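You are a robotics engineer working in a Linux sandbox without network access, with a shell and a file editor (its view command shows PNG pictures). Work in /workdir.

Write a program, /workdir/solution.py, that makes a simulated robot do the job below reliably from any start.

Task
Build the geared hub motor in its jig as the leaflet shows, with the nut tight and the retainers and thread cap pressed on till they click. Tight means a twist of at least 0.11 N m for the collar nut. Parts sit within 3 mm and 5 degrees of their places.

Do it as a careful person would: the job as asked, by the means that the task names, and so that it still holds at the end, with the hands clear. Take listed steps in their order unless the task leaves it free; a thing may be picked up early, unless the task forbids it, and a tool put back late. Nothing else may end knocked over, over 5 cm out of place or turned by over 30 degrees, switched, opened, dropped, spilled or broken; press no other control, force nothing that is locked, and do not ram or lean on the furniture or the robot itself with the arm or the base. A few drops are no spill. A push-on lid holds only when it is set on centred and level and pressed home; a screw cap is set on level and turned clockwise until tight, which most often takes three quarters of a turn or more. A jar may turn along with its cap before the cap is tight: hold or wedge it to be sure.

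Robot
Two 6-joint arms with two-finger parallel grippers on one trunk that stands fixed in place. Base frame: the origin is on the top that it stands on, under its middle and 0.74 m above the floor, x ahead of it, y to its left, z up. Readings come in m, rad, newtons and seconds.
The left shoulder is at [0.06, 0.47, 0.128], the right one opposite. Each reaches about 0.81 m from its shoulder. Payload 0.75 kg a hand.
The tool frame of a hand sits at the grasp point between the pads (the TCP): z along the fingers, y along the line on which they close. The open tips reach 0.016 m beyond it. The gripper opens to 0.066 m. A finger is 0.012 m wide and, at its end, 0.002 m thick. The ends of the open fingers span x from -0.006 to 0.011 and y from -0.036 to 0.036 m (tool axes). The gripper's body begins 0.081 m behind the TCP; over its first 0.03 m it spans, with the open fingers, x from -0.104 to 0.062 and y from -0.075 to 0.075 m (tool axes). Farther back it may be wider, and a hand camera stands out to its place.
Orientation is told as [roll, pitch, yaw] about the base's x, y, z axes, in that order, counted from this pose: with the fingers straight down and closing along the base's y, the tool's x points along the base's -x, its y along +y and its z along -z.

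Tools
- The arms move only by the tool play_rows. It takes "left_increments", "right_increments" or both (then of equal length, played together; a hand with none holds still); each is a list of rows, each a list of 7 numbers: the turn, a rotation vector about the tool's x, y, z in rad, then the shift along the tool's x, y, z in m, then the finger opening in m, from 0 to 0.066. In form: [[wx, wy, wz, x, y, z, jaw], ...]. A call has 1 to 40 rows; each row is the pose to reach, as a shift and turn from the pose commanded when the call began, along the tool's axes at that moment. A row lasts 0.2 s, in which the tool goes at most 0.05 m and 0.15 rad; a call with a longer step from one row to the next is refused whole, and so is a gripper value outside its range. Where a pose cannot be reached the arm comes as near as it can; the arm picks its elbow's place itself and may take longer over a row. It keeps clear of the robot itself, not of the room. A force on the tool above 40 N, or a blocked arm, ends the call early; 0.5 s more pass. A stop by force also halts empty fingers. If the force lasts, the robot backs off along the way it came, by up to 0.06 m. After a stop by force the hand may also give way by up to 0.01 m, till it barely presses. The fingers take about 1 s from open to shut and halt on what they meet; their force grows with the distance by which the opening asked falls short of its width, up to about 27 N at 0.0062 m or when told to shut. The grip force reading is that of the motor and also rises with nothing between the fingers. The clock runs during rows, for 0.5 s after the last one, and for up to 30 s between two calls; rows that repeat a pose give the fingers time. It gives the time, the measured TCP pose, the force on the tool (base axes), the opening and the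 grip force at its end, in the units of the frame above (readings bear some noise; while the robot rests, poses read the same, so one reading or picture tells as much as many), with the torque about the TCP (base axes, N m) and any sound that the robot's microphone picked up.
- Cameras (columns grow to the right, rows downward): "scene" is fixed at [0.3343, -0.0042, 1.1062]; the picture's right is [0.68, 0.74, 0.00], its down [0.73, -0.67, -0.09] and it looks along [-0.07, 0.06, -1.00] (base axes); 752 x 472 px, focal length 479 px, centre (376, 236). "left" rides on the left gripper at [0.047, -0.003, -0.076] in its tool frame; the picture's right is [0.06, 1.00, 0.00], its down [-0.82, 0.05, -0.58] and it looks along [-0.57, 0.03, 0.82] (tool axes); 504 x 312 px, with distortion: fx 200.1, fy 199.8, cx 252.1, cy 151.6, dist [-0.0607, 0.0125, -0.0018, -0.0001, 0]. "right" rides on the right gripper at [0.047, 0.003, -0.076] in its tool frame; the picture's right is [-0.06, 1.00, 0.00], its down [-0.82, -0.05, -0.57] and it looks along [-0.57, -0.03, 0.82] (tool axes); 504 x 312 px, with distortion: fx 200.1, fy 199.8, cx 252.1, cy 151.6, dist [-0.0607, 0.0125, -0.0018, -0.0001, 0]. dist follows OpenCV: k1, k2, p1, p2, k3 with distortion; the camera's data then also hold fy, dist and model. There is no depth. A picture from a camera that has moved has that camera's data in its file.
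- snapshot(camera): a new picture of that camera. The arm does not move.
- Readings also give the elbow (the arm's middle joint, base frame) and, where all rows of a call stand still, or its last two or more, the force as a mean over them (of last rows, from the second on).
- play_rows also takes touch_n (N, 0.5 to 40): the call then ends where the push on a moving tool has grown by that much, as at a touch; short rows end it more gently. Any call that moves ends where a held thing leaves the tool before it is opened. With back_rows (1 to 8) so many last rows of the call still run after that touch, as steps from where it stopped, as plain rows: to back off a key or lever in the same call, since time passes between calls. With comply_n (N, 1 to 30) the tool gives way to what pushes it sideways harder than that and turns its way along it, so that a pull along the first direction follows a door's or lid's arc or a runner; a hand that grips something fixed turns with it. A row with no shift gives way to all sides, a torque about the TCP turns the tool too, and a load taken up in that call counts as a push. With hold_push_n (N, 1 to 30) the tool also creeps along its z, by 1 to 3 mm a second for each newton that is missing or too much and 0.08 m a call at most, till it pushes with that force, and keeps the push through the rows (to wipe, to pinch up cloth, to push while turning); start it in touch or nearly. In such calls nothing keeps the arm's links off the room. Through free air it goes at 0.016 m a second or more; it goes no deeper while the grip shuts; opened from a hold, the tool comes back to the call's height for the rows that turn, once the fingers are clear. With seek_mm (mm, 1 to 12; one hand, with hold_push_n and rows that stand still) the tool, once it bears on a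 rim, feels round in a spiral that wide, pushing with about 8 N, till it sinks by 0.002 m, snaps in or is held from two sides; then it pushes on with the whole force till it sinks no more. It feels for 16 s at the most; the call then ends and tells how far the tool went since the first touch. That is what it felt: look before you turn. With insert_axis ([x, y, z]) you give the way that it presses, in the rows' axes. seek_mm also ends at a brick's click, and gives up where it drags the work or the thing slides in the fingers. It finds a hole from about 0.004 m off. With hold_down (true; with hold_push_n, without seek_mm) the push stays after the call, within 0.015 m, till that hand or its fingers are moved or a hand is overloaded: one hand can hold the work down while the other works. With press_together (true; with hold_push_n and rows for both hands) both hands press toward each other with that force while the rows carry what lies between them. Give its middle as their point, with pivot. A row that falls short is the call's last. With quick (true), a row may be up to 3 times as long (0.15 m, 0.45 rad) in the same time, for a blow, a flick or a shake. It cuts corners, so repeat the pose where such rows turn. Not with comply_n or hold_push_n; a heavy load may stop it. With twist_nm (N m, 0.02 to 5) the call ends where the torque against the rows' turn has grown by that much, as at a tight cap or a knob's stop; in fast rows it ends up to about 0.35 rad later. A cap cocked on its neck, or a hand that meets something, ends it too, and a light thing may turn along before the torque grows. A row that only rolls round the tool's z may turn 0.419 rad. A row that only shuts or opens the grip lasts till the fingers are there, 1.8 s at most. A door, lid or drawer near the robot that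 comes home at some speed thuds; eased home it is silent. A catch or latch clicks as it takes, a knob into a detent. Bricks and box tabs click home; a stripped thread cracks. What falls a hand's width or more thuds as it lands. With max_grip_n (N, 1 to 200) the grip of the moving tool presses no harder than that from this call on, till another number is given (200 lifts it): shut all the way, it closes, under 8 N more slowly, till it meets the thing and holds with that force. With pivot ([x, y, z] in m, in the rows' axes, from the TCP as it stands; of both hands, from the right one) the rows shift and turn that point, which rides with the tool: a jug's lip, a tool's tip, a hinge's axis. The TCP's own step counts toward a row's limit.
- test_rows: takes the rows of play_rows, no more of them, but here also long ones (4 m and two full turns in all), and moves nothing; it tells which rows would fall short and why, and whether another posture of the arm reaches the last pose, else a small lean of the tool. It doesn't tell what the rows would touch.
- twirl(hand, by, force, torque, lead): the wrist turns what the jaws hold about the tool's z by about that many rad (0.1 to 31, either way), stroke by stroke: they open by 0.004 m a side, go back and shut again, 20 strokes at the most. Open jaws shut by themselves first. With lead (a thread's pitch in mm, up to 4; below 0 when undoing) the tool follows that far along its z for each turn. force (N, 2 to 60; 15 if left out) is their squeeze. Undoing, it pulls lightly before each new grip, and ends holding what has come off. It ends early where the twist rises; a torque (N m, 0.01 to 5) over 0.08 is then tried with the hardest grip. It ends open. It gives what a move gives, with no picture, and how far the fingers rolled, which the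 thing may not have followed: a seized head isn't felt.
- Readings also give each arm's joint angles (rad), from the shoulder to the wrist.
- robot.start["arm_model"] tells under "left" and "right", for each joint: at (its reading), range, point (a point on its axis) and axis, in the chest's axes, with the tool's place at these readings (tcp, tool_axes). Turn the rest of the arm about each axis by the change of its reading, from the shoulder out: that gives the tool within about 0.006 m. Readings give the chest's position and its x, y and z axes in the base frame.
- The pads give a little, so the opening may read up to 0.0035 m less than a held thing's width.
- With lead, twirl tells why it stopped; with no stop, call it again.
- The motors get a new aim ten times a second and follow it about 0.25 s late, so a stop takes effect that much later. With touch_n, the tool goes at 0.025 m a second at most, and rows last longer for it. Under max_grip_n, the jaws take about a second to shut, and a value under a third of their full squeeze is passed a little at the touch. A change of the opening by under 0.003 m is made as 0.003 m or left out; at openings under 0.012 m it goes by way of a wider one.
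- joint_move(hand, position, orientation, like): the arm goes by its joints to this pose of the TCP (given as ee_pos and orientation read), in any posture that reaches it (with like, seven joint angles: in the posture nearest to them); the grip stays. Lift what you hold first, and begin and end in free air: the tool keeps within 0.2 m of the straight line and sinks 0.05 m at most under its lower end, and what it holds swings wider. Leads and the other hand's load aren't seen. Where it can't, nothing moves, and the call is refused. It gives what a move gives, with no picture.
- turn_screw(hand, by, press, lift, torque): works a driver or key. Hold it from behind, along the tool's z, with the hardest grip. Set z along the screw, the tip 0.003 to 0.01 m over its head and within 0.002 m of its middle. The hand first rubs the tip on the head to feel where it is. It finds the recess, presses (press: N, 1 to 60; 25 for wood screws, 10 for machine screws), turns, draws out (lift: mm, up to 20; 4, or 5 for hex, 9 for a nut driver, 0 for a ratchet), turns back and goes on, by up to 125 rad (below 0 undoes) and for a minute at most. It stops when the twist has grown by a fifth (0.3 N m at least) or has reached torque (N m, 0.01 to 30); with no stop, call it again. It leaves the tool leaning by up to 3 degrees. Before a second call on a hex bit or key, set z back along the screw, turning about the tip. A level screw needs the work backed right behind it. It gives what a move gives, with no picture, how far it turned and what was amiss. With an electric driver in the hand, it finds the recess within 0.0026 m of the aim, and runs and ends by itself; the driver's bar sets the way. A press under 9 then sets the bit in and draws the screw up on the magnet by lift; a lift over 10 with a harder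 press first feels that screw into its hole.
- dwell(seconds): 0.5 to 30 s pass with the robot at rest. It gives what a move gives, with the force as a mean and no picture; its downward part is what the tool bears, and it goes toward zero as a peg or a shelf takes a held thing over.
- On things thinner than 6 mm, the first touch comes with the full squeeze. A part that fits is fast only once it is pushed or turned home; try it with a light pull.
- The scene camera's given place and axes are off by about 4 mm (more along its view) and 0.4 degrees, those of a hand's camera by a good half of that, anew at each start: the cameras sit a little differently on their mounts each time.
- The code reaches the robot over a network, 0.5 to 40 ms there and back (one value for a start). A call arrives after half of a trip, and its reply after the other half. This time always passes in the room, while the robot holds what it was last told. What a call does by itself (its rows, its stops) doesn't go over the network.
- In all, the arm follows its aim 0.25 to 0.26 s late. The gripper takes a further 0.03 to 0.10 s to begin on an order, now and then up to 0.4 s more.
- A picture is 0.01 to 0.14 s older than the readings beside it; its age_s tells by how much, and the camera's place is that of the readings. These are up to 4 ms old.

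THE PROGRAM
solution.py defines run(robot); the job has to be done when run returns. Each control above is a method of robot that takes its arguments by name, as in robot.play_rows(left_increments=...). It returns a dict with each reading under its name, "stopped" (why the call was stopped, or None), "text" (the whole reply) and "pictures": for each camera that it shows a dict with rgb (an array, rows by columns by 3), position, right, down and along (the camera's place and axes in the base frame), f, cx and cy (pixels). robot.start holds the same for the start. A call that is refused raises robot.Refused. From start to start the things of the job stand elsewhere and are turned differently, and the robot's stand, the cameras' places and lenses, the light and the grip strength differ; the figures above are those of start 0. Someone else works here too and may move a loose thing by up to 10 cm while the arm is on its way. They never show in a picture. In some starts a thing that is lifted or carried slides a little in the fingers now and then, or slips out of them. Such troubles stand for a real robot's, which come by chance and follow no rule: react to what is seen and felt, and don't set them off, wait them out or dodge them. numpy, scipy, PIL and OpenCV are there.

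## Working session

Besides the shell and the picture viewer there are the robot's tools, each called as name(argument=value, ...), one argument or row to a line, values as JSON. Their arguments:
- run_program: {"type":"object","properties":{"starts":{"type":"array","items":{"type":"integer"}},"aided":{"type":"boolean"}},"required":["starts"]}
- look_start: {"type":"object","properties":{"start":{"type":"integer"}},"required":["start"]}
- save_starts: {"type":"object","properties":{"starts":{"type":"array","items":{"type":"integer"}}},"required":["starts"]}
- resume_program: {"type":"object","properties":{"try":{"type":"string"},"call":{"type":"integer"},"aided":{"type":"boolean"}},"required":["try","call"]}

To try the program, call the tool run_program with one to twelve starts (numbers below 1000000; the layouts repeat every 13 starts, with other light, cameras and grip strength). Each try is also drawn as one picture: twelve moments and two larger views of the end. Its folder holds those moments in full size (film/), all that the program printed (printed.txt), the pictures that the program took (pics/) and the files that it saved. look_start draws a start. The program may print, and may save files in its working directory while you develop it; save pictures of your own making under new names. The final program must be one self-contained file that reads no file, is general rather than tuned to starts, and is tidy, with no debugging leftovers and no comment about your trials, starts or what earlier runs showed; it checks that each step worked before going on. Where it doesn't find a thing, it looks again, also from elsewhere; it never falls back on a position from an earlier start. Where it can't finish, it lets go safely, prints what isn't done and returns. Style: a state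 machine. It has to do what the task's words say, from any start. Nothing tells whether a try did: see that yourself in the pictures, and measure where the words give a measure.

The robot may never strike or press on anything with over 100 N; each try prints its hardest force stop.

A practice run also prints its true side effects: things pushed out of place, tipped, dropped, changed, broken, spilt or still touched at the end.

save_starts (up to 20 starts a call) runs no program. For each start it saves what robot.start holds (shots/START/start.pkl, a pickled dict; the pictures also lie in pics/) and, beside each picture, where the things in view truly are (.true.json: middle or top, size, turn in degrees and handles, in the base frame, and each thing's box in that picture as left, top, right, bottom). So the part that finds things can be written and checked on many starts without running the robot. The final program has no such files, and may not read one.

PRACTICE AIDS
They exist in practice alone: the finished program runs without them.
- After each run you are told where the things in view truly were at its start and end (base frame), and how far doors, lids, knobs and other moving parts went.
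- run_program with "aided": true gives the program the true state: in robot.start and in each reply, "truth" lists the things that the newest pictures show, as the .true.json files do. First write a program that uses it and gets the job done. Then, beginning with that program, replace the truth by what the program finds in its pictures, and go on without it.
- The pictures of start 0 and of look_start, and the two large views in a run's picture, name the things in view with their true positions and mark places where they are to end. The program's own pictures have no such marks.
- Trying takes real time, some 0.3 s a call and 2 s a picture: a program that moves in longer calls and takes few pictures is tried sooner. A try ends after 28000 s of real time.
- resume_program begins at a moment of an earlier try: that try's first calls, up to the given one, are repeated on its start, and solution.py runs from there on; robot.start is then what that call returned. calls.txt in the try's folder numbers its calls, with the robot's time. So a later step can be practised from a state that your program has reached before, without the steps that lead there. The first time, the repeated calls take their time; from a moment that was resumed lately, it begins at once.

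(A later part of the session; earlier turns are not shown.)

```bash
cd /workdir && cat src/50_arm.py src/60_job.py
```

```text
# ---------------------------------------------------------------- moving an arm

OPEN = 0.066
FRICTION_BAND = np.array([2.3, 10.8, 7.4, 2.5, 3.8, 2.2]) * 1e-3
JOINT_LAG = np.array([0, -1.5, 9.5, 0, 11, 0]) * 1e-3
JOINT_SAG = np.array([0, -2.5, -8.3, -4.6, -5, 0]) * 1e-3
LOAD_SAG = np.array([0, -3, -1.6, -3.8, -7.4, 0]) * 1e-3
USUAL_TORQUE, MOST_TORQUE = 5.0, 10.2
START_SAG = np.array([0, 0, 10, 0, 0, 0]) * MM
JOINT_STIFFNESS = np.array([150, 250, 190, 55, 100, 20])
HEAVY_JOINTS = np.array([0, 1, 1, 0, 0, 0])
ROW_SHIFT, ROW_TURN = 0.035, 0.11
GENTLE_STRIDE = 2.2 * MM
ARM_SPAN = 0.606
WRIST = np.array([0, 0, -0.2])
SAFE_GAP = 9 * MM
WAIST_GAP = 0.125
BENCH_FRONT = 0.33
NO_LOAD = np.zeros((0, 4))


class Setback(Exception):
    """A step did not work as planned."""


def strides(a, b, shift, twist):
    """How many steps of a given shift and turn lie between two poses."""
    step = b.minus(a)
    return max(np.linalg.norm(step[:3]) / shift, np.linalg.norm(step[3:]) / twist)


def way_length(a, b):
    """About how far the hand's parts move between two stances."""
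    return np.linalg.norm((b - a) * [0.5, 1, 1, 0.15, 0.15, 0.15]) + 0.15 * abs((b - a)[[0, 3]].sum())


def find_way(start, end, allowed, leans):
    """Stances from start to end with only allowed ones between them, or None. Two trees grow if no simple way is free."""

    def free(a, b):
        knots = np.linspace(a, b, int(way_length(a, b) / 0.012) + 3)[1:]
        return all(allowed(knot) for knot in knots[np.argsort(np.arange(len(knots))[::-1] % 5, kind="stable")])

    def branch(tree, index):
        return [] if index < 0 else [tree[index][0], *branch(tree, tree[index][1])]

    def grow(tree, target, limit):
        index = int(np.argmin([way_length(node, target) for node, _ in tree]))
        base = tree[index][0]
        count = int(way_length(base, target) / 0.04) + 1
        for n in range(1, min(count, limit) + 1):
            node = base + (target - base) * n / count
            if not free(tree[index][0], node):
                return index, False
            tree.append((node, index))
            index = len(tree) - 1
        return index, count <= limit

    def shortened(way):
        skip = next(n for n in range(len(way) - 1, 0, -1) if n == 1 or free(way[0], way[n]))
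        return [way[0], *(shortened(way[skip:]) if skip < len(way) - 1 else way[-1:])]

    if free(start, end):
        return [start, end]
    for lift in np.arange(0, 0.09, 0.02):
        top = max(start[2], end[2]) + lift
        way = [start, *(np.r_[stance[:2], top, stance[3:]] for stance in (start, end) if stance[2] < top), end]
        if all(map(free, way, way[1:])):
            return shortened(way)
    chance = np.random.default_rng(0)
    low, high = np.minimum(start, end), np.maximum(start, end)
    trees = [(start, -1)], [(end, -1)]
    for attempt in range(600):
        spread = min(0.3 + attempt / 100, 2)
        target = chance.uniform(np.r_[low[:5] - spread * np.array([0.3, 0.15, 0, 0.5, 0]), min(low[5], *leans)],
                                np.r_[high[:5] + spread * np.array([0.3, 0.05, 0.12, 0.5, 0]), max(high[5], *leans)])
        side = attempt % 2
        tips = {side: grow(trees[side], target, 4)[0]}
        tips[1 - side], met = grow(trees[1 - side], trees[side][tips[side]][0], 99)
        if met:
            return shortened(shortened(branch(trees[1], tips[1])[::-1] + branch(trees[0], tips[0])[1:])[::-1])
    return None


class Slack:
    """How far each joint rests from its aim: a sag, a lag and a band of friction to either side (a Kalman filter)."""

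    def __init__(self, model):
        self.model, self.weight = model, 0.0
        self.state = np.c_[JOINT_LAG, FRICTION_BAND]
        self.doubt = np.tile(np.diag([4e-3, 1e-3]) ** 2, (6, 1, 1))

    def bands(self, q):
        """The shoulder's friction grows with its torque."""
        return np.r_[1, abs(self.model.weight_torques(q)[1]) / USUAL_TORQUE, 1, 1, 1, 1]

    def lead(self, q, side=0):
        sag = JOINT_SAG * self.model.weight_torques(q) + LOAD_SAG * self.model.load_torques(q, self.weight)
        return sag + self.state[:, 0] + side * self.bands(q) * self.state[:, 1]

    def learn(self, q, lead, side, travel):
        self.doubt[:, 0, 0] += 1e-3 ** 2 + (0.005 * travel) ** 2
        self.doubt[:, 1, 1] += (0.0005 * travel) ** 2
        surprise = lead - self.lead(q, side)
        for joint in np.flatnonzero(side):
            mix = np.array([1, side[joint] * self.bands(q)[joint]])
            gain = self.doubt[joint] @ mix / (mix @ self.doubt[joint] @ mix + 2e-3 ** 2)
            self.state[joint] += gain * surprise[joint]
            self.doubt[joint] -= np.outer(gain, mix @ self.doubt[joint])
        self.state[:, 1] = np.clip(self.state[:, 1], 0.5 * FRICTION_BAND, 2 * FRICTION_BAND)


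class Arm:
    """One arm with its gripper and camera. Goals are true poses of the hand."""

    def __init__(self, robot, hand):
        self.robot, self.hand = robot, hand
        self.sounds = []
        self.model = ArmModel(robot.start, hand)
        self.shoulder = self.model.points[1]
        self.note(robot.start)
        self.model.mount = self.read.inverse() @ View(robot.start["pictures"][hand]).read
        self.model.fingers = self.model.mount.inverse()
        hanging = self.read.moved(START_SAG + np.r_[0, 0, 0, 0.017 * np.cross(heading(self.bearing(self.read.p)), UP)])
        self.aim = self.model.solve(hanging, self.q)[0]
        self.slack, self.side = Slack(self.model), np.zeros(6)
        self.jaw = OPEN
        self.load = NO_LOAD
        self.bench_colour = None

    def note(self, reply):
        self.reply = {key: value for key, value in reply.items() if key != "pictures"}
        angles = reply[self.hand + "_orientation"]
        self.read = Pose(reply[self.hand + "_ee_pos"], Rotation.from_euler("xyz", angles).as_matrix() @ FINGERS_DOWN)
        self.q = self.model.solve(self.read, np.array(reply[self.hand + "_joint angles"])[JOINTS])[0]
        self.width = reply[self.hand + "_gripper_width"]
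        self.force, self.torque = (np.array(reply[self.hand + name]) for name in ("_ft_force", "_wrist_torque"))
        if reply.get("heard"):
            self.sounds.append(str(reply["heard"]))

    @property
    def pose(self):
        return self.model.true_hand(self.q)

    def bearing(self, point):
        return np.arctan2(point[1] - self.shoulder[1], point[0] - self.shoulder[0])

    def joints_for(self, goal, near=None):
        return self.model.solve(goal, self.q if near is None else near, self.model.true_hand)[0]

    def spans(self, goal, slack=1.0):
        return 0.16 < np.linalg.norm(goal.apply(WRIST) - self.shoulder) < ARM_SPAN - slack * 0.011

    def burden(self, q, weight):
        """The torque that the shoulder has to lift."""
        return (self.model.weight_torques(q) + self.model.load_torques(q, weight))[1]

    def posture(self, goal, posts, slack=1.0, weight=0.0):
        """Rough joint angles for a pose, if they keep some slack to the arm's limits and its links off the posts."""
        if not self.spans(goal, slack):
            return None
        q, elbow, wrist = self.model.rough_joints(goal)
        low, high = self.model.limits.T
        if (q < low + slack * 0.08).any() or (q > high - slack * 0.08).any() or q[4] < 0.2 + slack * 0.2 or abs(q[3]) > 2:
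            return None
        if weight and self.burden(q, weight) > MOST_TORQUE - slack * 0.4:
            return None
        links = np.vstack([np.linspace(elbow, wrist, 9), np.linspace(self.shoulder, elbow, 9)[4:]])
        return q if gaps(balls(links - elbow, 0.036), Pose(elbow), posts).min() > slack * 4 * MM else None

    def waist_gap(self, pose):
        """How far the hand keeps from the axis of its own arm's foot."""
        cloud = hand_balls(OPEN)
        points = pose.apply(cloud[:, :3]) - at_height(self.shoulder, 0)
        beside = (points[:, 2] > 0.035) & (points[:, 2] < 0.2)
        return (np.hypot(*points[beside, :2].T) - cloud[beside, 3]).min(initial=1)

    def rows(self, aims):
        origin = self.model.forward(self.aim).inverse()
        steps = [origin @ self.model.forward(aim) for aim in aims]
        return {self.hand + "_increments": [[*turn_of(step.R).tolist(), *step.p.tolist(), float(self.jaw)] for step in steps]}

    def may_go(self, goal):
        """Whether the robot would let the hand go to a nearby pose."""
        return "every row is in reach" in self.robot.test_rows(**self.rows([self.joints_for(goal)]))["text"]

    def play(self, aims, **options):
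        """Send joint aims as rows."""
        path = [self.aim]
        for aim in aims:
            count = int(strides(self.model.forward(path[-1]), self.model.forward(aim), 0.046, 0.14)) + 1
            path += list(np.linspace(path[-1], aim, count + 1)[1:])
        for first in range(1, len(path), 40):
            self.note(self.robot.play_rows(**self.rows(path[first:first + 40]), **options))
            self.aim = path[first:first + 40][-1]
            if self.reply["stopped"]:
                self.aim = self.q
                raise Setback(f"the {self.hand} arm was stopped: {self.reply['stopped']}")
            if "out of reach" in self.reply["text"]:
                self.aim = self.q + self.slack.lead(self.q)
                raise Setback(f"the {self.hand} arm fell short")

    def follow(self, path, learn=True):
        """Run through joint angles, aiming beyond each joint's friction in the way that it goes."""
        start, last, side, aims = self.q, self.q, 0.5 * np.sign(self.side) * HEAVY_JOINTS, []
        for q in path:
            moving = np.abs(q - last) > 5e-4
            side, last = np.where(moving, np.sign(q - last), side), np.where(moving, q, last)
            aims.append(q + self.slack.lead(q, side))
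        self.side = side
        self.play(aims)
        if learn:
            self.slack.learn(self.q, self.aim - self.q, np.trunc(side), np.abs(self.q - start).max())

    def line(self, goal, stride=0.015, learn=True):
        """Go to a pose on a straight line, by a stride a row."""
        start, path = self.pose, [self.q]
        step = goal.minus(start)
        count = int(strides(start, goal, stride, ROW_TURN)) + 1
        for n in range(1, count + 1):
            path.append(self.joints_for(start.moved(step * n / count), path[-1]))
        self.follow(path[1:], learn)

    def rise(self, by):
        self.line(raised(self.pose, by), 0.01, learn=False)

    def settle(self, goal, point=TIP, across=0.6 * MM, height=2 * MM, tries=3):
        """Bring a point of the hand to its place in the goal; the wrist takes up small misses."""
        for _ in range(tries):
            pose = self.pose
            miss = np.r_[goal.apply(point) - pose.apply(point), goal.minus(pose)[3:]]
            coarse = abs(miss[2]) > height or np.linalg.norm(miss[3:5]) > 0.9 * DEG
            if not coarse and np.linalg.norm(miss[:2]) < across:
                break
            weight = 1 / np.array([0.1 * MM, 0.1 * MM, 0.5 * MM, 0.4 * DEG, 0.4 * DEG, 1 * DEG])
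            free = np.array([1, coarse, coarse, 1, 1, 1])
            J = weight[:, None] * self.model.jacobian(self.q, self.read.apply(point)) * free
            self.follow([self.q + np.linalg.solve(J.T @ J + 1e3 * np.eye(6), J.T @ (weight * miss))])

    def bear(self, goal, point=TIP, force=0.0, fix=0.0):
        """Aim down at a pose, with a force on a point of the hand beyond what the joints' friction takes."""
        q = self.joints_for(goal)
        J = self.model.jacobian(q, self.model.forward(q).apply(point))
        self.side = np.sign(np.linalg.solve(J, [0, 0, -1, 0, 0, 0])) * HEAVY_JOINTS
        aim = q + self.slack.lead(q, self.side) + fix - J[2] * force / JOINT_STIFFNESS
        self.play([*np.linspace(self.aim, aim, 3 + int(strides(self.pose, goal, 4 * MM, 1)))[1:], aim])

    def ease(self):
        """Stay where the hand is, without pushing."""
        self.bear(raised(self.pose, 0.5 * MM))

    def feed(self, track, point, floor, stride, most, least=0.0):
        """Take a point of the hand down a track, which gives the hand's pose for each of its heights.

        The push grows only where the hand stalls: up to most on the way, and up to least on the floor. A sound ends it.
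        """
        force, fix, stalls, heard = 0.0, np.zeros(6), 0, len(self.sounds)
        for _ in range(60):
            pose = self.pose
            z, push = pose.apply(point)[2], max(self.force[2] + self.slack.weight, force - 6, 0)
            down = z < floor + 0.8 * MM
            if len(self.sounds) > heard or (down and push >= least) or (stalls > 1 and push >= most):
                break
            miss = np.r_[track(z).apply(point) - pose.apply(point), track(z).minus(pose)[3:]]
            fix = 0.7 * fix + 0.4 * np.linalg.solve(self.model.jacobian(self.q, self.read.apply(point)), miss)
            step = min(GENTLE_STRIDE if stalls else stride, max(z - floor, 0) + 1 * MM)
            force += 3.5 * (down or stalls > 1)
            self.bear(track(z - step), point, force, fix)
            progress = z - self.pose.apply(point)[2]
            stalls = stalls + 1 if progress < max(step / 4, 0.5 * MM) else 0
            force = max(0, force - 700 * max(progress - step, 0))

    def spin(self, by):
        """Turn the hand clockwise, as seen from above, by its last joint alone."""
        step = -np.sign(self.model.jacobian(self.q)[5, 5]) * np.eye(6)[5]
        self.play(self.aim + np.outer(np.linspace(0, by, int(abs(by) / 0.13) + 2)[1:], step))

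    def stance(self, pose):
        """A pose as the fingertips' bearing, distance and height, and the hand's twist, roll and lean."""
        tip = pose.apply(TIP)
        azimuth, roll, pitch = Rotation.from_matrix(pose.R @ FINGERS_DOWN).as_euler("ZXY")
        bearing = self.bearing(tip)
        return np.array([bearing, np.linalg.norm((tip - self.shoulder)[:2]), tip[2], wrap(azimuth - bearing), roll, -pitch])

    def pose_at(self, stance):
        bearing, distance, z, twist, roll, lean = stance
        return hand_at(at_height(self.shoulder + distance * heading(bearing), z), attitude(bearing + twist, lean, roll))

    def gate(self, pose, cloud, posts):
        """The nearby pose by which a tight spot is best entered or left."""
        best, first = pose, gaps(cloud, pose, posts).min()
        if first < 1.5 * SAFE_GAP:
            ways = [UP] + [unit(heading(azimuth_of(pose) + a) + rise * UP) for a in np.arange(12) * 30 * DEG for rise in (0, 1)]
            rated = []
            for way in ways:
                rooms = np.array([gaps(cloud, pose.moved(way * far), posts).min() for far in np.linspace(0.008, 0.048, 6)])
                if rooms.min() > min(first - 1 * MM, SAFE_GAP) and rooms[-1] > first:
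                    rated.append((np.minimum(rooms, 2 * SAFE_GAP) @ [1, 1, 1, 1, 1, 5], pose.moved(way * 0.048)))
            rated.sort(key=lambda entry: -entry[0])
            best = next((gate for _, gate in rated if self.posture(gate, posts, 0.5, self.slack.weight) is not None), pose)
        return best

    def travel(self, goal, posts, pace=1.0):
        """Go to a pose by a way that keeps clear of the posts and keeps a held part upright."""
        cloud = np.vstack([hand_balls(round(max(self.width, self.jaw), 3)), self.load])

        def allowed(stance):
            pose = self.pose_at(stance)
            return (pose.p[0] < farthest and self.posture(pose, posts, 0.1, self.slack.weight) is not None
                    and gaps(cloud, pose, posts).min() > least and self.waist_gap(pose) > closest)

        if strides(self.pose, goal, 0.008, 0.03) < 1:
            return self.line(goal)
        leaving, entrance = self.gate(self.pose, cloud, posts), self.gate(goal, cloud, posts)
        least = min(SAFE_GAP, *(gaps(cloud, pose, posts).min() - 1 * MM for pose in (leaving, entrance)))
        closest = min(WAIST_GAP, *(self.waist_gap(pose) - 1 * MM for pose in (leaving, entrance)))
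        farthest = max(BENCH_FRONT, leaving.p[0], entrance.p[0]) + 0.01 if len(self.load) else np.inf
        start, end = self.stance(leaving), self.stance(entrance)
        way = find_way(start, end, allowed, start[5:] if len(self.load) else (-10 * DEG, 30 * DEG))
        if way is None:
            raise Setback(f"no free way for the {self.hand} arm")
        path = [self.q]
        for a, b in zip([self.stance(self.pose), *way], way):
            count = int(way_length(a, b) / ROW_SHIFT / pace) + 4 if way_length(a, b) > 1 * MM else 1
            for share in (1 - np.cos(np.linspace(0, np.pi, count)[1:])) / 2:
                path.append(self.joints_for(self.pose_at(a + share * (b - a)), path[-1]))
        self.follow(path[1:] + path[-1:])
        if entrance is not goal:
            self.line(goal, 0.01)

    def grip(self, jaw, force=200):
        self.jaw = jaw
        self.play([self.aim] * 2, max_grip_n=force)

    def unload(self, jaw):
        """Open the fingers; the aim loses what it allowed for the weight."""
        relief = LOAD_SAG * self.model.load_torques(self.q, self.slack.weight)
        self.jaw, self.load, self.slack.weight = jaw, NO_LOAD, 0.0
        self.play([self.aim, self.aim - relief], max_grip_n=200)

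    def snapshot(self):
        view = View(self.robot.snapshot(camera=self.hand)["pictures"][self.hand])
        view.hand, view.width = self.hand, self.width
        view.q = self.model.solve(view.read @ self.model.mount.inverse(), self.q)[0]
        view.pose = self.model.true_camera(view.q)
        cover_fingers(view, view.pose @ self.model.fingers, self.width)
        bench = view.rgb[bench_mask(view.rgb) > 0]
        if len(bench) > 10000 or self.bench_colour is None:
            self.bench_colour = np.median(bench, 0)
        view.bench_colour = self.bench_colour
        return view


# ---------------------------------------------------------------- the job (mm and degrees)

@dataclass(frozen=True)
class Grip:
    """How a kind of part is held."""
    width: float                # between the pads
    height: float               # of the fingertips over the part's underside
    weight: float = 0           # in N
    spare: float = 14           # by which the jaws open further
    leans: tuple = (0, 10, -10, 20, -20, 30, -30, 40, -40)
    offset: float = 0           # of the fingertips from the part's axis
    roll: float = 0
    heel: float = 0             # by which the part sits behind the middle of the fingertips
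    lift: float = 40
    force: float = 200
    facets: int = 15            # the turns at which the jaws can take it
    period: int = 15            # the turns at which it fits its seat
    prod: float = 19            # opening with which the fingertips press on it


GRIPS = {
    "drive cover": Grip(41, 11.5, 1.9, spare=20, prod=36),
    "bearing": Grip(32, 4),
    "axle": Grip(12, 160, 1.6, spare=30, period=90, prod=4),
    "carrier": Grip(16, 24, 4.6, leans=(40, 30, 50, -40, -30), period=120, prod=30),
    "gear": Grip(35, 3, spare=12, leans=(10, 20, 0, 30, -10, 40, -20, -30)),
    "retainer": Grip(14, 3, leans=(10, 20, 0, 30, -10, 40, -20, -30, 50), prod=4),
    "bell": Grip(6, 35, 4.2, spare=16, leans=(-35, -30, -40, 35, 40, 0), offset=42, lift=50, prod=4),
    "stator": Grip(26, 25, 5.8),
    "shell": Grip(14.5, 64.8, 6.4, spare=32, leans=(0, 10, -10), offset=50.4, roll=25, prod=4),
    "top cover": Grip(42, 7.5, 3, spare=20, prod=36),
    "seal": Grip(36, 1.5, force=9),
    "spacer": Grip(20, 2, prod=16),
    "washer": Grip(30, -1),
    "nut": Grip(20.2, 4, heel=3, facets=60, prod=16),
    "cap": Grip(18, 3, prod=4),
}


class Fastening(enum.Enum):
    NONE = enum.auto()
    CLICK = enum.auto()
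    THREAD = enum.auto()


@dataclass(frozen=True)
class Step:
    """One part's way onto its base, as heights of its underside."""
    kind: str
    base: str
    entry: float                # where it meets what guides it
    let_go: float               # how far the hand takes it
    started: float              # from where on it may be let go
    seat: float
    fastening: Fastening = Fastening.NONE


AXLE_FOOT, AXLE_TOP, PEG_TOP = 12, 198, 35
THREAD_PITCH = 1.2 * MM
TIGHT = 0.19

STEPS = [
    Step("drive cover", "jig", 44, 40, 42, 40),
    Step("bearing", "drive cover", 58, 54, 56.7, 50),
    Step("axle", "bearing", 60, AXLE_FOOT, 16, AXLE_FOOT),
    Step("carrier", "axle", AXLE_TOP, 63, 68, 63),
    *[Step("gear", "carrier", 92, 73, 80, 73)] * 3,
    *[Step("retainer", "carrier", 92, 86.5, 88, 84.5, Fastening.CLICK)] * 3,
    Step("bell", "axle", AXLE_TOP, 73, 83, 73),
    Step("stator", "axle", AXLE_TOP, 100.5, 106, 100.5),
    Step("shell", "axle", AXLE_TOP, 56.5, 61, 45.5),
    Step("top cover", "axle", AXLE_TOP, 133.4, 136, 133.4),
    Step("bearing", "axle", AXLE_TOP, 191, 196.8, 139.4),
    Step("seal", "axle", AXLE_TOP, 191, 196.8, 149.4),
    Step("spacer", "axle", AXLE_TOP, 160, 192, 158.6),
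    Step("washer", "axle", AXLE_TOP, 174, 192, 172.7),
    Step("nut", "axle", AXLE_TOP, 183.6, 190, 176.6, Fastening.THREAD),
    Step("cap", "axle", AXLE_TOP, 191.5, 194, 190.3, Fastening.CLICK),
]

# The things to find, large ones first: their number, the turn after which their outline repeats, and their looks on each rest.
STOCK = {
    "jig": (1, 90, [("jig", 0)]),
    "bell": (1, 0, [("bell", 8), ("bell", 0)]),
    "drive cover": (1, 0, [("drive cover", 0)]),
    "top cover": (1, 0, [("top cover", 0)]),
    "carrier": (1, 120, [("carrier", 0)]),
    "stator": (1, 0, [("stator", 0)]),
    "axle": (1, 0, []),
    "shell": (1, 20, [("shell", 0)]),
    "gear": (3, 0, [("gear", 0)]),
    "bearing": (2, 0, [("bearing", 0)]),
    "washer": (1, 0, [("washer on stand", 14), ("washer", 0)]),
    "seal": (1, 0, [("seal", 0)]),
    "nut": (1, 60, [("nut", 0)]),
    "spacer": (1, 0, [("spacer", 0)]),
    "cap": (1, 0, [("cap", 0)]),
    "retainer": (3, 0, [("retainer", 0)]),
}
HOLDER_SPAN, HOLDER_TOP = 0.085, 8


class Status(enum.Enum):
    LOOSE = enum.auto()
    HELD = enum.auto()
    ASTRAY = enum.auto()
    FITTED = enum.auto()


class Part:
    """A thing whose place is known."""

    def __init__(self, kind, pose):
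        self.kind, self.pose, self.home = kind, pose, pose
        self.status = Status.FITTED if kind == "jig" else Status.LOOSE

    @property
    def shape(self):
        return SHAPES[self.kind]

    @property
    def top(self):
        return self.pose.apply(UP * self.shape.height)

    @property
    def stand(self):
        """The part's pose, set upright about the place where it is gripped."""
        rise = UP * GRIPS[self.kind].height * MM
        return upright(self.pose.apply(rise) - rise, yaw_of(self.pose))

    def pins(self):
        return [self.pose @ Pose(at_height(pin * MM, 0)) for pin in PINS] if self.kind == "carrier" else []

    def pin_posts(self):
        return [post(pin.p, pin.p[2] + PIN_TOP * MM, 4 * MM) for pin in self.pins()]

    def posts(self):
        return [post(self.pose.apply(UP * top), self.pose.p[2] + top, radius) for _, radius, _, top in self.shape.tubes] + self.pin_posts()

    def rest_posts(self):
        """The fixed things that belong to a part where it is first found."""
        point, yaw = self.pose.p, yaw_of(self.pose)
        if self.kind == "jig":
            return [post(point, 0.013, 0.003, (0.073, 0.073), yaw)]
        if self.kind == "axle":
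            return [post(point + 0.05 * heading(yaw), 0.008, 0.003, (0.083, 0.029), yaw), post(point, 0.034, 0.003, (0.011, 0.011), yaw),
                    post(point + HOLDER_SPAN * heading(yaw), 0.031, 0.009)]
        if self.kind == "washer" and point[2] > 0.007:
            return [post(point, 0.010, 0.034), post(point, 0.021, 0.006)]
        return []
```

```bash
cd /workdir && cat src/70_cell.py src/80_plan.py
```

```text
# ---------------------------------------------------------------- what is known of the bench, and how to learn more

# Survey poses of the right hand: x, y, z, azimuth and lean. The left hand takes their mirror images.
HIGH_VIEWS = [(0.36, -0.40, 0.24, 0, 10), (0.27, -0.27, 0.24, -80, 5), (0.33, -0.12, 0.24, 30, 5), (0.22, -0.10, 0.24, 20, -10),
              (0.20, -0.27, 0.24, 0, -15), (0.15, -0.24, 0.24, 90, 10), (0.17, -0.20, 0.24, 150, 10)]
LOW_VIEWS = [(0.20, -0.08, 0.15, 140, -5), (0.27, -0.02, 0.15, 90, 0), (0.30, -0.13, 0.17, 30, -25), (0.24, -0.33, 0.12, 80, -20),
             (0.25, -0.27, 0.14, 175, -10), (0.22, -0.40, 0.15, 170, 0), (0.33, -0.27, 0.14, -50, -10), (0.30, -0.40, 0.17, 10, -25)]
PARKED = HIGH_VIEWS[0]
VIEW_GAP = 0.015
SIGHT_LINE = np.array([-np.sin(18 * DEG), 0, np.cos(18 * DEG)])
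LEAST_LIKENESS, LEAST_SUPPORT = 0.6, 0.25


def survey_pose(hand, x, y, z, azimuth, lean):
    side = 1 if hand == "right" else -1
    return Pose([x, side * y, z], attitude(side * azimuth * DEG, lean * DEG))


def nearest_views(views, point, count=5):
    """The views that show a point largest and most from above."""
    seeing = [view for view in views if view.sees(point[None], 15)[0] and view.pose.p[2] > point[2]]
    return sorted(seeing, key=lambda view: np.linalg.norm(view.pose.p - point) ** 2 / (view.pose.p - point)[2])[:count]


def standing_freedom(part, shift):
    """How a part that stands on its rest may differ from a guess; the axle leans in its holder."""
    if part.kind == "axle":
        return freedom([shift / 2, shift / 2, 0], [1 * DEG, 1 * DEG, 0])
    if part.status is Status.ASTRAY:
        return freedom([shift / 2] * 3, [2 * DEG, 2 * DEG, 0])
    return freedom([shift, shift, 0], [0, 0, STOCK[part.kind][1] / 24 * DEG])


def likelier(usual, unusual):
    """The fit of the usual kind, unless the other one is clearly better."""
    return unusual if unusual.support > usual.support + 0.08 else usual


class Cell:
    """The arms, the map of the bench and the parts on it."""

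    def __init__(self, robot):
        self.arms = {hand: Arm(robot, hand) for hand in HANDS}
        self.bench = BenchMap({hand: arm.model for hand, arm in self.arms.items()})
        self.parts, self.rests, self.phantoms = [], {}, []

    def having(self, kind, *statuses):
        return [part for part in self.parts if part.kind == kind and (not statuses or part.status in statuses)]

    def missing(self):
        return [kind for kind, (count, *_) in STOCK.items() if len(self.having(kind)) < count]

    def posts(self, but=None):
        standing = [part for part in self.parts if part is not but and part.status is not Status.HELD]
        return np.array([*FIXED_POSTS, *itertools.chain(*self.rests.values(), *(part.posts() for part in standing))])

    def outline_of(self, *parts):
        """The visible outline of parts that move as one with the first of them."""
        riders = [(part, parts[0].pose.inverse() @ part.pose) for part in parts]
        others = [(other, other.pose) for other in self.parts
                  if other not in parts and np.linalg.norm((other.pose.p - parts[0].pose.p)[:2]) < 0.15]

        def outline(view, pose):
            pieces = []
            for part, place in riders:
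                own = part.shape.outline(view, pose @ place)
                pieces.append(Outline(place.apply(own.points), own.tangents @ place.R.T, own.contrasts))
            whole = Outline.join(pieces)
            for other, where in others + [(part, pose @ place) for part, place in riders if len(riders) > 1]:
                whole = whole.only(~other.shape.hides(where.local(pose.apply(whole.points)), where.local(view.pose.p)))
            return whole

        return outline

    # ---- looking

    def look(self, arm):
        view = arm.snapshot()
        if self.bench.views:
            self.bench.locate(view)
        return view

    def park(self, arm):
        arm.travel(survey_pose(arm.hand, *PARKED), self.posts())

    def make_way_for(self, arm):
        for other in self.arms.values():
            if other is not arm and np.linalg.norm(other.pose.p - survey_pose(other.hand, *PARKED).p) > 0.03:
                self.park(other)

    def can_view_from(self, arm, pose):
        posts = self.posts()
        return (arm.posture(pose, posts) is not None and gaps(hand_balls(OPEN), pose, posts).min() > VIEW_GAP
                and arm.waist_gap(pose) > WAIST_GAP)

    def vantages(self, arm, point, distance, count):
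        """Poses from which an arm's camera sees a point from different sides."""
        found = {}
        for swing in (-38, 38, 0, -70, 70, -110, 110, -150, 150):
            for lean, further in itertools.product((15, 25, 0, 35, 45, -15), (0, 0.02, 0.04)):
                R = attitude(arm.bearing(point) + swing * DEG, lean * DEG)
                pose = hand_at(point, R, CAMERA_ON_HAND + (distance + further) * SIGHT_LINE)
                if len(found) < count and self.can_view_from(arm, pose):
                    found[swing] = pose
                    break
        poses = [found[swing] for swing in sorted(found)]
        return min(poses, poses[::-1], key=lambda order: sum(strides(arm.pose, pose, 0.1, 1) for pose in order[:1]))

    def sight(self, point, distance, arm=None, count=2):
        """Views of a point, if possible with the given arm."""
        arms = sorted(self.arms.values(), key=lambda other: (other is not arm, np.linalg.norm(other.shoulder - point)))
        for arm in arms:
            poses = self.vantages(arm, point, distance, count)
            if len(poses) > 1:
                self.make_way_for(arm)
                arm.jaw = OPEN
                return [self.view_from(arm, pose) for pose in poses]
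        raise Setback("no arm can look there")

    def view_from(self, arm, pose):
        arm.travel(pose, self.posts())
        return self.look(arm)

    def sweep(self, stations, shift=(0, 0, 0)):
        """Views of the whole bench; each station is raised as far as the things below it need."""
        views = []
        for arm in self.arms.values():
            self.make_way_for(arm)
            arm.jaw = OPEN
            for station in stations:
                poses = (raised(survey_pose(arm.hand, *station).moved(shift), rise) for rise in np.arange(0, 0.11, 0.02))
                pose = next((pose for pose in poses if self.can_view_from(arm, pose)), None)
                if pose:
                    views.append(self.view_from(arm, pose))
        return views

    def calibrate(self, views):
        """Learn the map, the arms' errors and the fingers' places from the survey's views."""
        self.bench.calibrate(views)
        for arm in self.arms.values():
            own = [view for view in views if view.hand == arm.hand]
            arm.model.fingers, support = find_fingers(own, arm.model.mount, OPEN)
            if support < LEAST_SUPPORT:
                raise Setback(f"the {arm.hand} camera does not show its fingers")

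    # ---- taking stock

    def is_free(self, kind, point):
        """Whether a part could stand at a point."""
        taken = np.array([*FIXED_POSTS, *itertools.chain(*(part.posts() for part in self.parts))])
        return gaps_aside(point[0], point[1], taken).min() > 0.6 * SHAPES[kind].radius - 4 * MM

    def fit_standing(self, part, views):
        """Fit a part that stands on its rest within some millimetres of its known place."""
        period = STOCK[part.kind][1] * DEG
        guesses = [part.pose @ upright((0, 0, 0), yaw) for yaw in np.unique(np.arange(-6, 6) * period / 12)]
        return best_fit(views, self.outline_of(part), guesses, standing_freedom(part, 3 * MM))

    def likely_places(self, kind, tints):
        """Poses at which the colours suggest a part, with their likeness."""
        if kind == "axle":
            bells = [bell.pose.p for bell in self.having("bell", Status.LOOSE) if bell.pose.p[2] > 0]
            ways = [tints.palest_way(bell, 0.05, 0.115, HOLDER_TOP) for bell in bells]
            return [(upright(bell + HOLDER_SPAN * heading(way), way + np.pi), 1.0) for bell, way in zip(bells, ways)]
        count, _, looks = STOCK[kind]
        return [(Pose(point), likeness) for look, base in looks for point, likeness in tints.places(look, base, count + 5)
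                if likeness > LEAST_LIKENESS and self.is_free(kind, point)]

    def take_stock(self, views, low=BENCH_LOW, high=BENCH_HIGH):
        """Find the missing parts by their colours, and place them by their outlines."""
        tints = TintMap(views, low, high)
        for kind in self.missing():
            found = []
            for pose, likeness in self.likely_places(kind, tints):
                part = Part(kind, pose)
                near = nearest_views(views, part.top)
                if kind == "shell":
                    part.pose = best_fit(near, self.outline_of(part), [pose], freedom([0.02, 0.02, 0]), 4000).pose
                fit = self.fit_standing(part, near)
                if fit.support > LEAST_SUPPORT:
                    doubt = 0.3 * sum(np.linalg.norm(fit.pose.p - point) < 0.01 for point in self.phantoms)
                    found.append((likeness + fit.support - doubt, Part(kind, fit.pose)))
            for _, part in sorted(found, key=lambda entry: -entry[0]):
                if kind in self.missing() and self.is_free(kind, part.pose.p):
                    self.parts.append(part)
                    self.rests.setdefault(kind, part.rest_posts())

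    def recount(self, views):
        self.parts, self.rests = [], {}
        self.take_stock(views)

    # ---- following the parts

    def fit_held(self, part, hand, view):
        """Fit a part that hangs in the fingers, where it may have swung or slid."""
        lever, roll = part.pose.p - hand.apply(TIP - [0, 0, 0.004]), (3 if GRIPS[part.kind].offset else 1) * DEG
        kept = freedom([0.5 * MM, 0.2 * MM, 0.5 * MM], [roll, 3 * DEG, 1 * DEG], hand.R, lever)
        slid = freedom([3 * MM, 0.2 * MM, 3 * MM], [roll, 10 * DEG, 1 * DEG], hand.R, lever)
        return likelier(best_fit([view], part.shape.outline, [part.pose], kept),
                        best_fit([view], part.shape.outline, [part.pose], slid, 3000))

    def fit_seated(self, part, guesses, views):
        """Fit a part that was let go on its way to its seat, where it may have caught and tilted."""
        outline, spin = self.outline_of(part), min(STOCK[part.kind][1] / 6, 5) * DEG
        tilt = 1.7 * MM / np.hypot(part.shape.radius, part.shape.height / 2)
        level = best_fit(views, outline, guesses, freedom([1 * MM, 1 * MM, 2 * MM], [1 * DEG, 1 * DEG, spin]))
        cocked = freedom([1.5 * MM, 1.5 * MM, 2.5 * MM], [tilt, tilt, spin], lever=-UP * part.shape.height / 2)
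        return likelier(level, best_fit(views, outline, [level.pose, guesses[-1]], cocked, 3000))

    def follow(self, parts, views, loose, turns=()):
        """Fit parts that move as one and may have taken one of some turns, and move them if the views support it."""
        outline = self.outline_of(*parts)
        fit = best_fit(views, outline, [parts[0].pose], loose)
        if len(turns):
            fit = likelier(fit, best_fit(views, outline, [parts[0].pose @ upright((0, 0, 0), angle) for angle in turns], loose))
        if fit.support > LEAST_SUPPORT:
            change = fit.pose @ parts[0].pose.inverse()
            for part in parts:
                part.pose = change @ part.pose
        return fit

    def follow_axle(self, views):
        """The axle has some play in the jig, and all that is on it leans with it."""
        for axle in self.having("axle", Status.FITTED):
            before = axle.pose
            self.follow([axle], views, freedom([0.3 * MM, 0.3 * MM, 0], [0.6 * DEG, 0.6 * DEG, 0]))
            for part in self.parts:
                if part.status is Status.FITTED and part is not axle and part.pose.p[2] > 0.06:
                    part.pose = axle.pose @ before.inverse() @ part.pose

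    def follow_carrier(self, views):
        """The carrier turns freely on the axle, with all that is on its pins."""
        parts = [part for kind in ("carrier", "gear", "retainer") for part in self.having(kind, Status.FITTED)]
        self.follow(parts, views, freedom([0.7 * MM, 0.7 * MM, 0], [0, 0, 4 * DEG]), np.arange(-54, 55, 12) * DEG)


# ---------------------------------------------------------------- choosing an arm and a grip

TURNS = np.arange(0, 360, 15)
HOVER = 12 * MM
NUT_AXIS = np.array([1.0, -0.4, 16]) * MM
SPOTS = level_grid((0.14, -0.38), (0.35, 0.39), 0.04, 0.0).reshape(-1, 3)


@dataclass
class Seat:
    """Where a step takes a part: a frame that rides on its base, with z along the way in."""
    step: Step
    base: Part
    place: Pose

    @property
    def pose(self):
        return self.base.pose @ self.place

    def at(self, z):
        """The frame on the seat's axis at a height."""
        return self.pose @ Pose(UP * (z - self.pose.p[2]))

    def miss(self, point):
        """How far a point lies from the seat's axis."""
        return np.linalg.norm(self.pose.local(point)[:2])


@dataclass
class Plan:
    """A way to take a part to a seat: the part's pose in the hand, and its turn on the seat."""
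    merit: float
    arm: Arm
    part: Part
    hold: Pose
    seat: Seat
    spin: float

    @property
    def grasp(self):
        return self.part.stand @ self.hold.inverse()

    def hand(self, z, twist=0.0):
        """The hand's pose that has the part's underside at a height on the seat's axis."""
        return self.seat.at(z) @ upright((0, 0, 0), self.spin + twist) @ self.hold.inverse()


def opening(kind):
    return min(OPEN, (GRIPS[kind].width + GRIPS[kind].spare) * MM)


def holds_of(part):
    """The poses in the hand to try for a part, each with a cost: by lean, and by side if it is gripped by its wall."""
    grip = GRIPS[part.kind]
    height = max(grip.height * MM, 1.2 * MM - part.pose.p[2])
    for lean, side in itertools.product(grip.leans, (1, -1) if grip.offset else (1,)):
        ahead = (part.shape.height - height) / 2 * np.tan(lean * DEG) if grip.offset else 0
        tips = np.array([ahead, side * grip.offset * MM, height + TIP[0] * abs(np.sin(lean * DEG))])
        hand = hand_at(tips, attitude(0, lean * DEG, -side * grip.roll * DEG), TIP - [grip.heel * MM, 0, 0])
        yield hand.inverse(), 0.015 * abs(lean - grip.leans[0])


def merit_of(arm, poses, posts, width, weight=0.0, slack=1.0):
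    """How well an arm can take its hand through poses: room for the hand, and an easy posture. Minus infinity if it cannot."""
    if not all(arm.spans(pose, slack) for pose in poses):
        return -np.inf
    cloud = hand_balls(width)
    margin = 1.2 * MM + 0.045 * np.linalg.norm(cloud[:, [0, 2]] - TIP[[0, 2]], axis=1)
    rooms = np.full(len(cloud), 2.0)
    for pose in poses[::-1]:
        rooms = np.minimum(rooms, gaps(cloud, pose, posts) / margin)
        if rooms.min() < 0.7 * slack:
            return -np.inf
    postures = [arm.posture(pose, posts, slack, weight) for pose in (poses[0], poses[-1])]
    waist = arm.waist_gap(poses[-1])
    if any(q is None for q in postures) or waist < 0.1:
        return -np.inf
    q = postures[0]
    stretch = np.linalg.norm(poses[0].apply(WRIST) - arm.shoulder)
    strain = (0.1 * abs(q[5]) + 0.25 * abs(q[3]) + 0.6 * max(0.9 - q[4], 0)
              + 40 * max(WAIST_GAP - waist, 0) + 15 * max(stretch - 0.57, 0) + 0.8 * max(arm.burden(q, weight) - 8.5, 0))
    return 0.7 * (rooms.min() + rooms[cloud[:, 2] < 0.009].min()) - strain


class Planner:
    """Chooses arms, grips and turns from what the cell knows."""

    def __init__(self, cell):
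        self.cell = cell
        self.barred = []

    def merits(self, arm, hold, frames, posts, width, every=15, **limits):
        """For each turn of a held part about its axis, the merit of taking it through some frames."""
        merits = np.full(len(TURNS), -np.inf)
        for n in np.flatnonzero(TURNS % every == 0):
            poses = [frame @ upright((0, 0, 0), TURNS[n] * DEG) @ hold.inverse() for frame in frames]
            merits[n] = merit_of(arm, poses, posts, width, **limits)
            merits[n] -= sum(strides(poses[-1], pose, 0.03, 35 * DEG) < 1 for pose in self.barred)
        return merits

    def seats(self, step):
        """The free seats of a step."""
        base = self.cell.having(step.base, Status.FITTED)[-1]
        if step.base == "carrier":
            filled = [part.pose.p for part in self.cell.having(step.kind, Status.FITTED)]
            frames = [pin for pin in base.pins() if all(np.linalg.norm((pin.p - point)[:2]) > 0.02 for point in filled)]
        elif step.kind == "axle":
            frames = [upright(base.pose.p, yaw_of(self.cell.having("jig")[0].pose))]
        elif step.kind == "carrier":
            gears = np.mean([gear.pose.p for gear in self.cell.having("gear")], 0)
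            arm = min(self.cell.arms.values(), key=lambda arm: np.linalg.norm(arm.shoulder - gears))
            frames = [base.pose @ upright((0, 0, 0), arm.bearing(base.pose.p) + np.pi - yaw_of(base.pose))]
        else:
            frames = [base.pose]
        return [Seat(step, base, base.pose.inverse() @ frame @ Pose(UP * (step.seat * MM - frame.p[2]))) for frame in frames]

    def lift(self, part):
        """How far a part has to rise to be free."""
        on_axle = any(np.linalg.norm(axle.pose.local(part.pose.p)[:2]) < 0.01 for axle in self.cell.having("axle", Status.FITTED))
        return max(GRIPS[part.kind].lift * MM, on_axle * (AXLE_TOP * MM + HOVER - part.pose.p[2]))

    def takes(self, arm, hold, part):
        posts = np.array([*self.cell.posts(part), *part.pin_posts()])
        frames = [raised(part.stand, self.lift(part)), part.stand]
        return self.merits(arm, hold, frames, posts, opening(part.kind), GRIPS[part.kind].facets, weight=GRIPS[part.kind].weight)

    def puts(self, arm, hold, seat, slack=1.0):
        kind, frames = seat.step.kind, [seat.at(z) for z in np.linspace(seat.step.entry * MM + HOVER, seat.step.let_go * MM, 3)]
        return self.merits(arm, hold, frames, self.cell.posts(), opening(kind), weight=GRIPS[kind].weight, slack=slack)

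    def plans(self, parts, seats):
        """The best plan, if there is one, for each pair of a part and a seat."""
        best, keyed = {}, (TURNS[:, None] - TURNS) % GRIPS[parts[0].kind].period == 0
        for arm, (hold, cost) in itertools.product(self.cell.arms.values(), holds_of(parts[0])):
            takes = [self.takes(arm, hold, part) for part in parts]
            if np.max(takes) == -np.inf:
                continue
            puts = [self.puts(arm, hold, seat) for seat in seats]
            for (i, take), (j, put) in itertools.product(enumerate(takes), enumerate(puts)):
                merits = np.where(keyed, np.minimum(take[:, None], put) + 0.3 * (take[:, None] + put) - cost, -np.inf)
                a, b = TURNS[list(np.unravel_index(merits.argmax(), merits.shape))] * DEG
                if merits.max() > (best[i, j].merit if (i, j) in best else -np.inf):
                    best[i, j] = Plan(merits.max(), arm, parts[i], hold @ upright((0, 0, 0), -a), seats[j], b - a)
        return best

    def direct(self, step):
        """The plan for a step. Where there are several parts and seats, the hardest pair of their best matching goes first."""
        parts, seats = self.cell.having(step.kind, Status.LOOSE), self.seats(step)
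        best = self.plans(parts, seats)
        places = np.arange(max(len(parts), len(seats))) % len(seats)
        matchings = [sorted((best[pair] for pair in enumerate(order) if pair in best), key=lambda plan: plan.merit)
                     for order in itertools.permutations(places)]
        chosen = max(matchings, key=lambda plans: (len(plans), sum(-np.exp(-plan.merit) for plan in plans)))
        return chosen[0] if chosen else None

    def detour(self, step, part, held=None):
        """A plan that sets a part down where it can be taken to its seat from: at its home, or on a free spot."""
        jig, posts = self.cell.having("jig")[0], self.cell.posts(part)
        room = gaps_aside(*SPOTS[:, :2].T, posts).min(0) - part.shape.radius
        spots = sorted(SPOTS[room > 0.02], key=lambda spot: np.linalg.norm(spot - part.pose.p) + np.linalg.norm(spot - jig.pose.p))
        spots = [part.home, *(upright(spot, yaw_of(part.home)) for spot in spots if part.kind != "axle")]
        for spot, drop in itertools.product(spots, (0, 4, 8) if held else (0,)):
            z = spot.p[2] / MM
            seat = Seat(Step(part.kind, "bench", PEG_TOP if z > 1 else z + drop, z + drop, z + drop + 3, z), jig, jig.pose.inverse() @ spot)
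            if held:
                plan = Plan(0, held.arm, part, held.hold, seat, 0.0)
                plan = plan if self.turn_anew(plan) else None
            else:
                plan = self.plans([part], [seat]).get((0, 0))
            if plan and self.plans([Part(part.kind, spot)], self.seats(step)):
                return plan
        return None

    def turn_anew(self, plan):
        """Choose the held part's turn on its seat again, for the hold that it now has."""
        merits = self.puts(plan.arm, plan.hold @ upright((0, 0, 0), -plan.spin), plan.seat, 0.4)
        merits = np.where(TURNS % GRIPS[plan.part.kind].period == 0, merits + 0.5 * (TURNS == 0), -np.inf)
        plan.spin += TURNS[merits.argmax()] * DEG
        return merits.max() > -np.inf

    def prod(self, part, floor, clear):
        """An arm, the part's top as a frame, and that frame in the hand whose fingertips press on it."""
        grip, options = GRIPS[part.kind], []
        frames = [Pose(at_height(part.top, z)) for z in (clear, (clear + floor) / 2, floor)]
        posts = np.array([row for row in self.cell.posts(part) if row[2] > floor + 1 * MM or np.linalg.norm(row[:2] - part.top[:2]) > 0.07])
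        for arm, lean in itertools.product(self.cell.arms.values(), (0, 10, -10, 20, -20, 30)):
            hold = hand_at(np.array([0, grip.offset * MM, 0]), attitude(0, lean * DEG), TIP + [TIP[0] * np.sign(lean), 0, 0]).inverse()
            for angle, merit in zip(TURNS, self.merits(arm, hold, frames, posts, grip.prod * MM)):
                turned = hold @ upright((0, 0, 0), -angle * DEG)
                options.append((merit - 0.03 * abs(lean) - 0.05 * strides(arm.pose, frames[0] @ turned.inverse(), 0.05, 1), arm, turned))
        merit, arm, hold = max(options, key=lambda option: option[0])
        if merit == -np.inf:
            raise Setback(f"no arm can press on the {part.kind}")
        self.barred.append(frames[-1] @ hold.inverse())
        return arm, hold

    def wrench(self, nut):
        """The arm that can best stand upright over the nut."""
        def merit(arm):
            poses = [hand_at(nut.top + UP * rise, attitude(arm.bearing(nut.top)), NUT_AXIS) for rise in (0.015, -0.008)]
            return merit_of(arm, poses, self.cell.posts(nut), opening("nut"))

        arm = max(self.cell.arms.values(), key=merit)
        if merit(arm) == -np.inf:
            raise Setback("no arm can stand upright over the nut")
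        return arm
```

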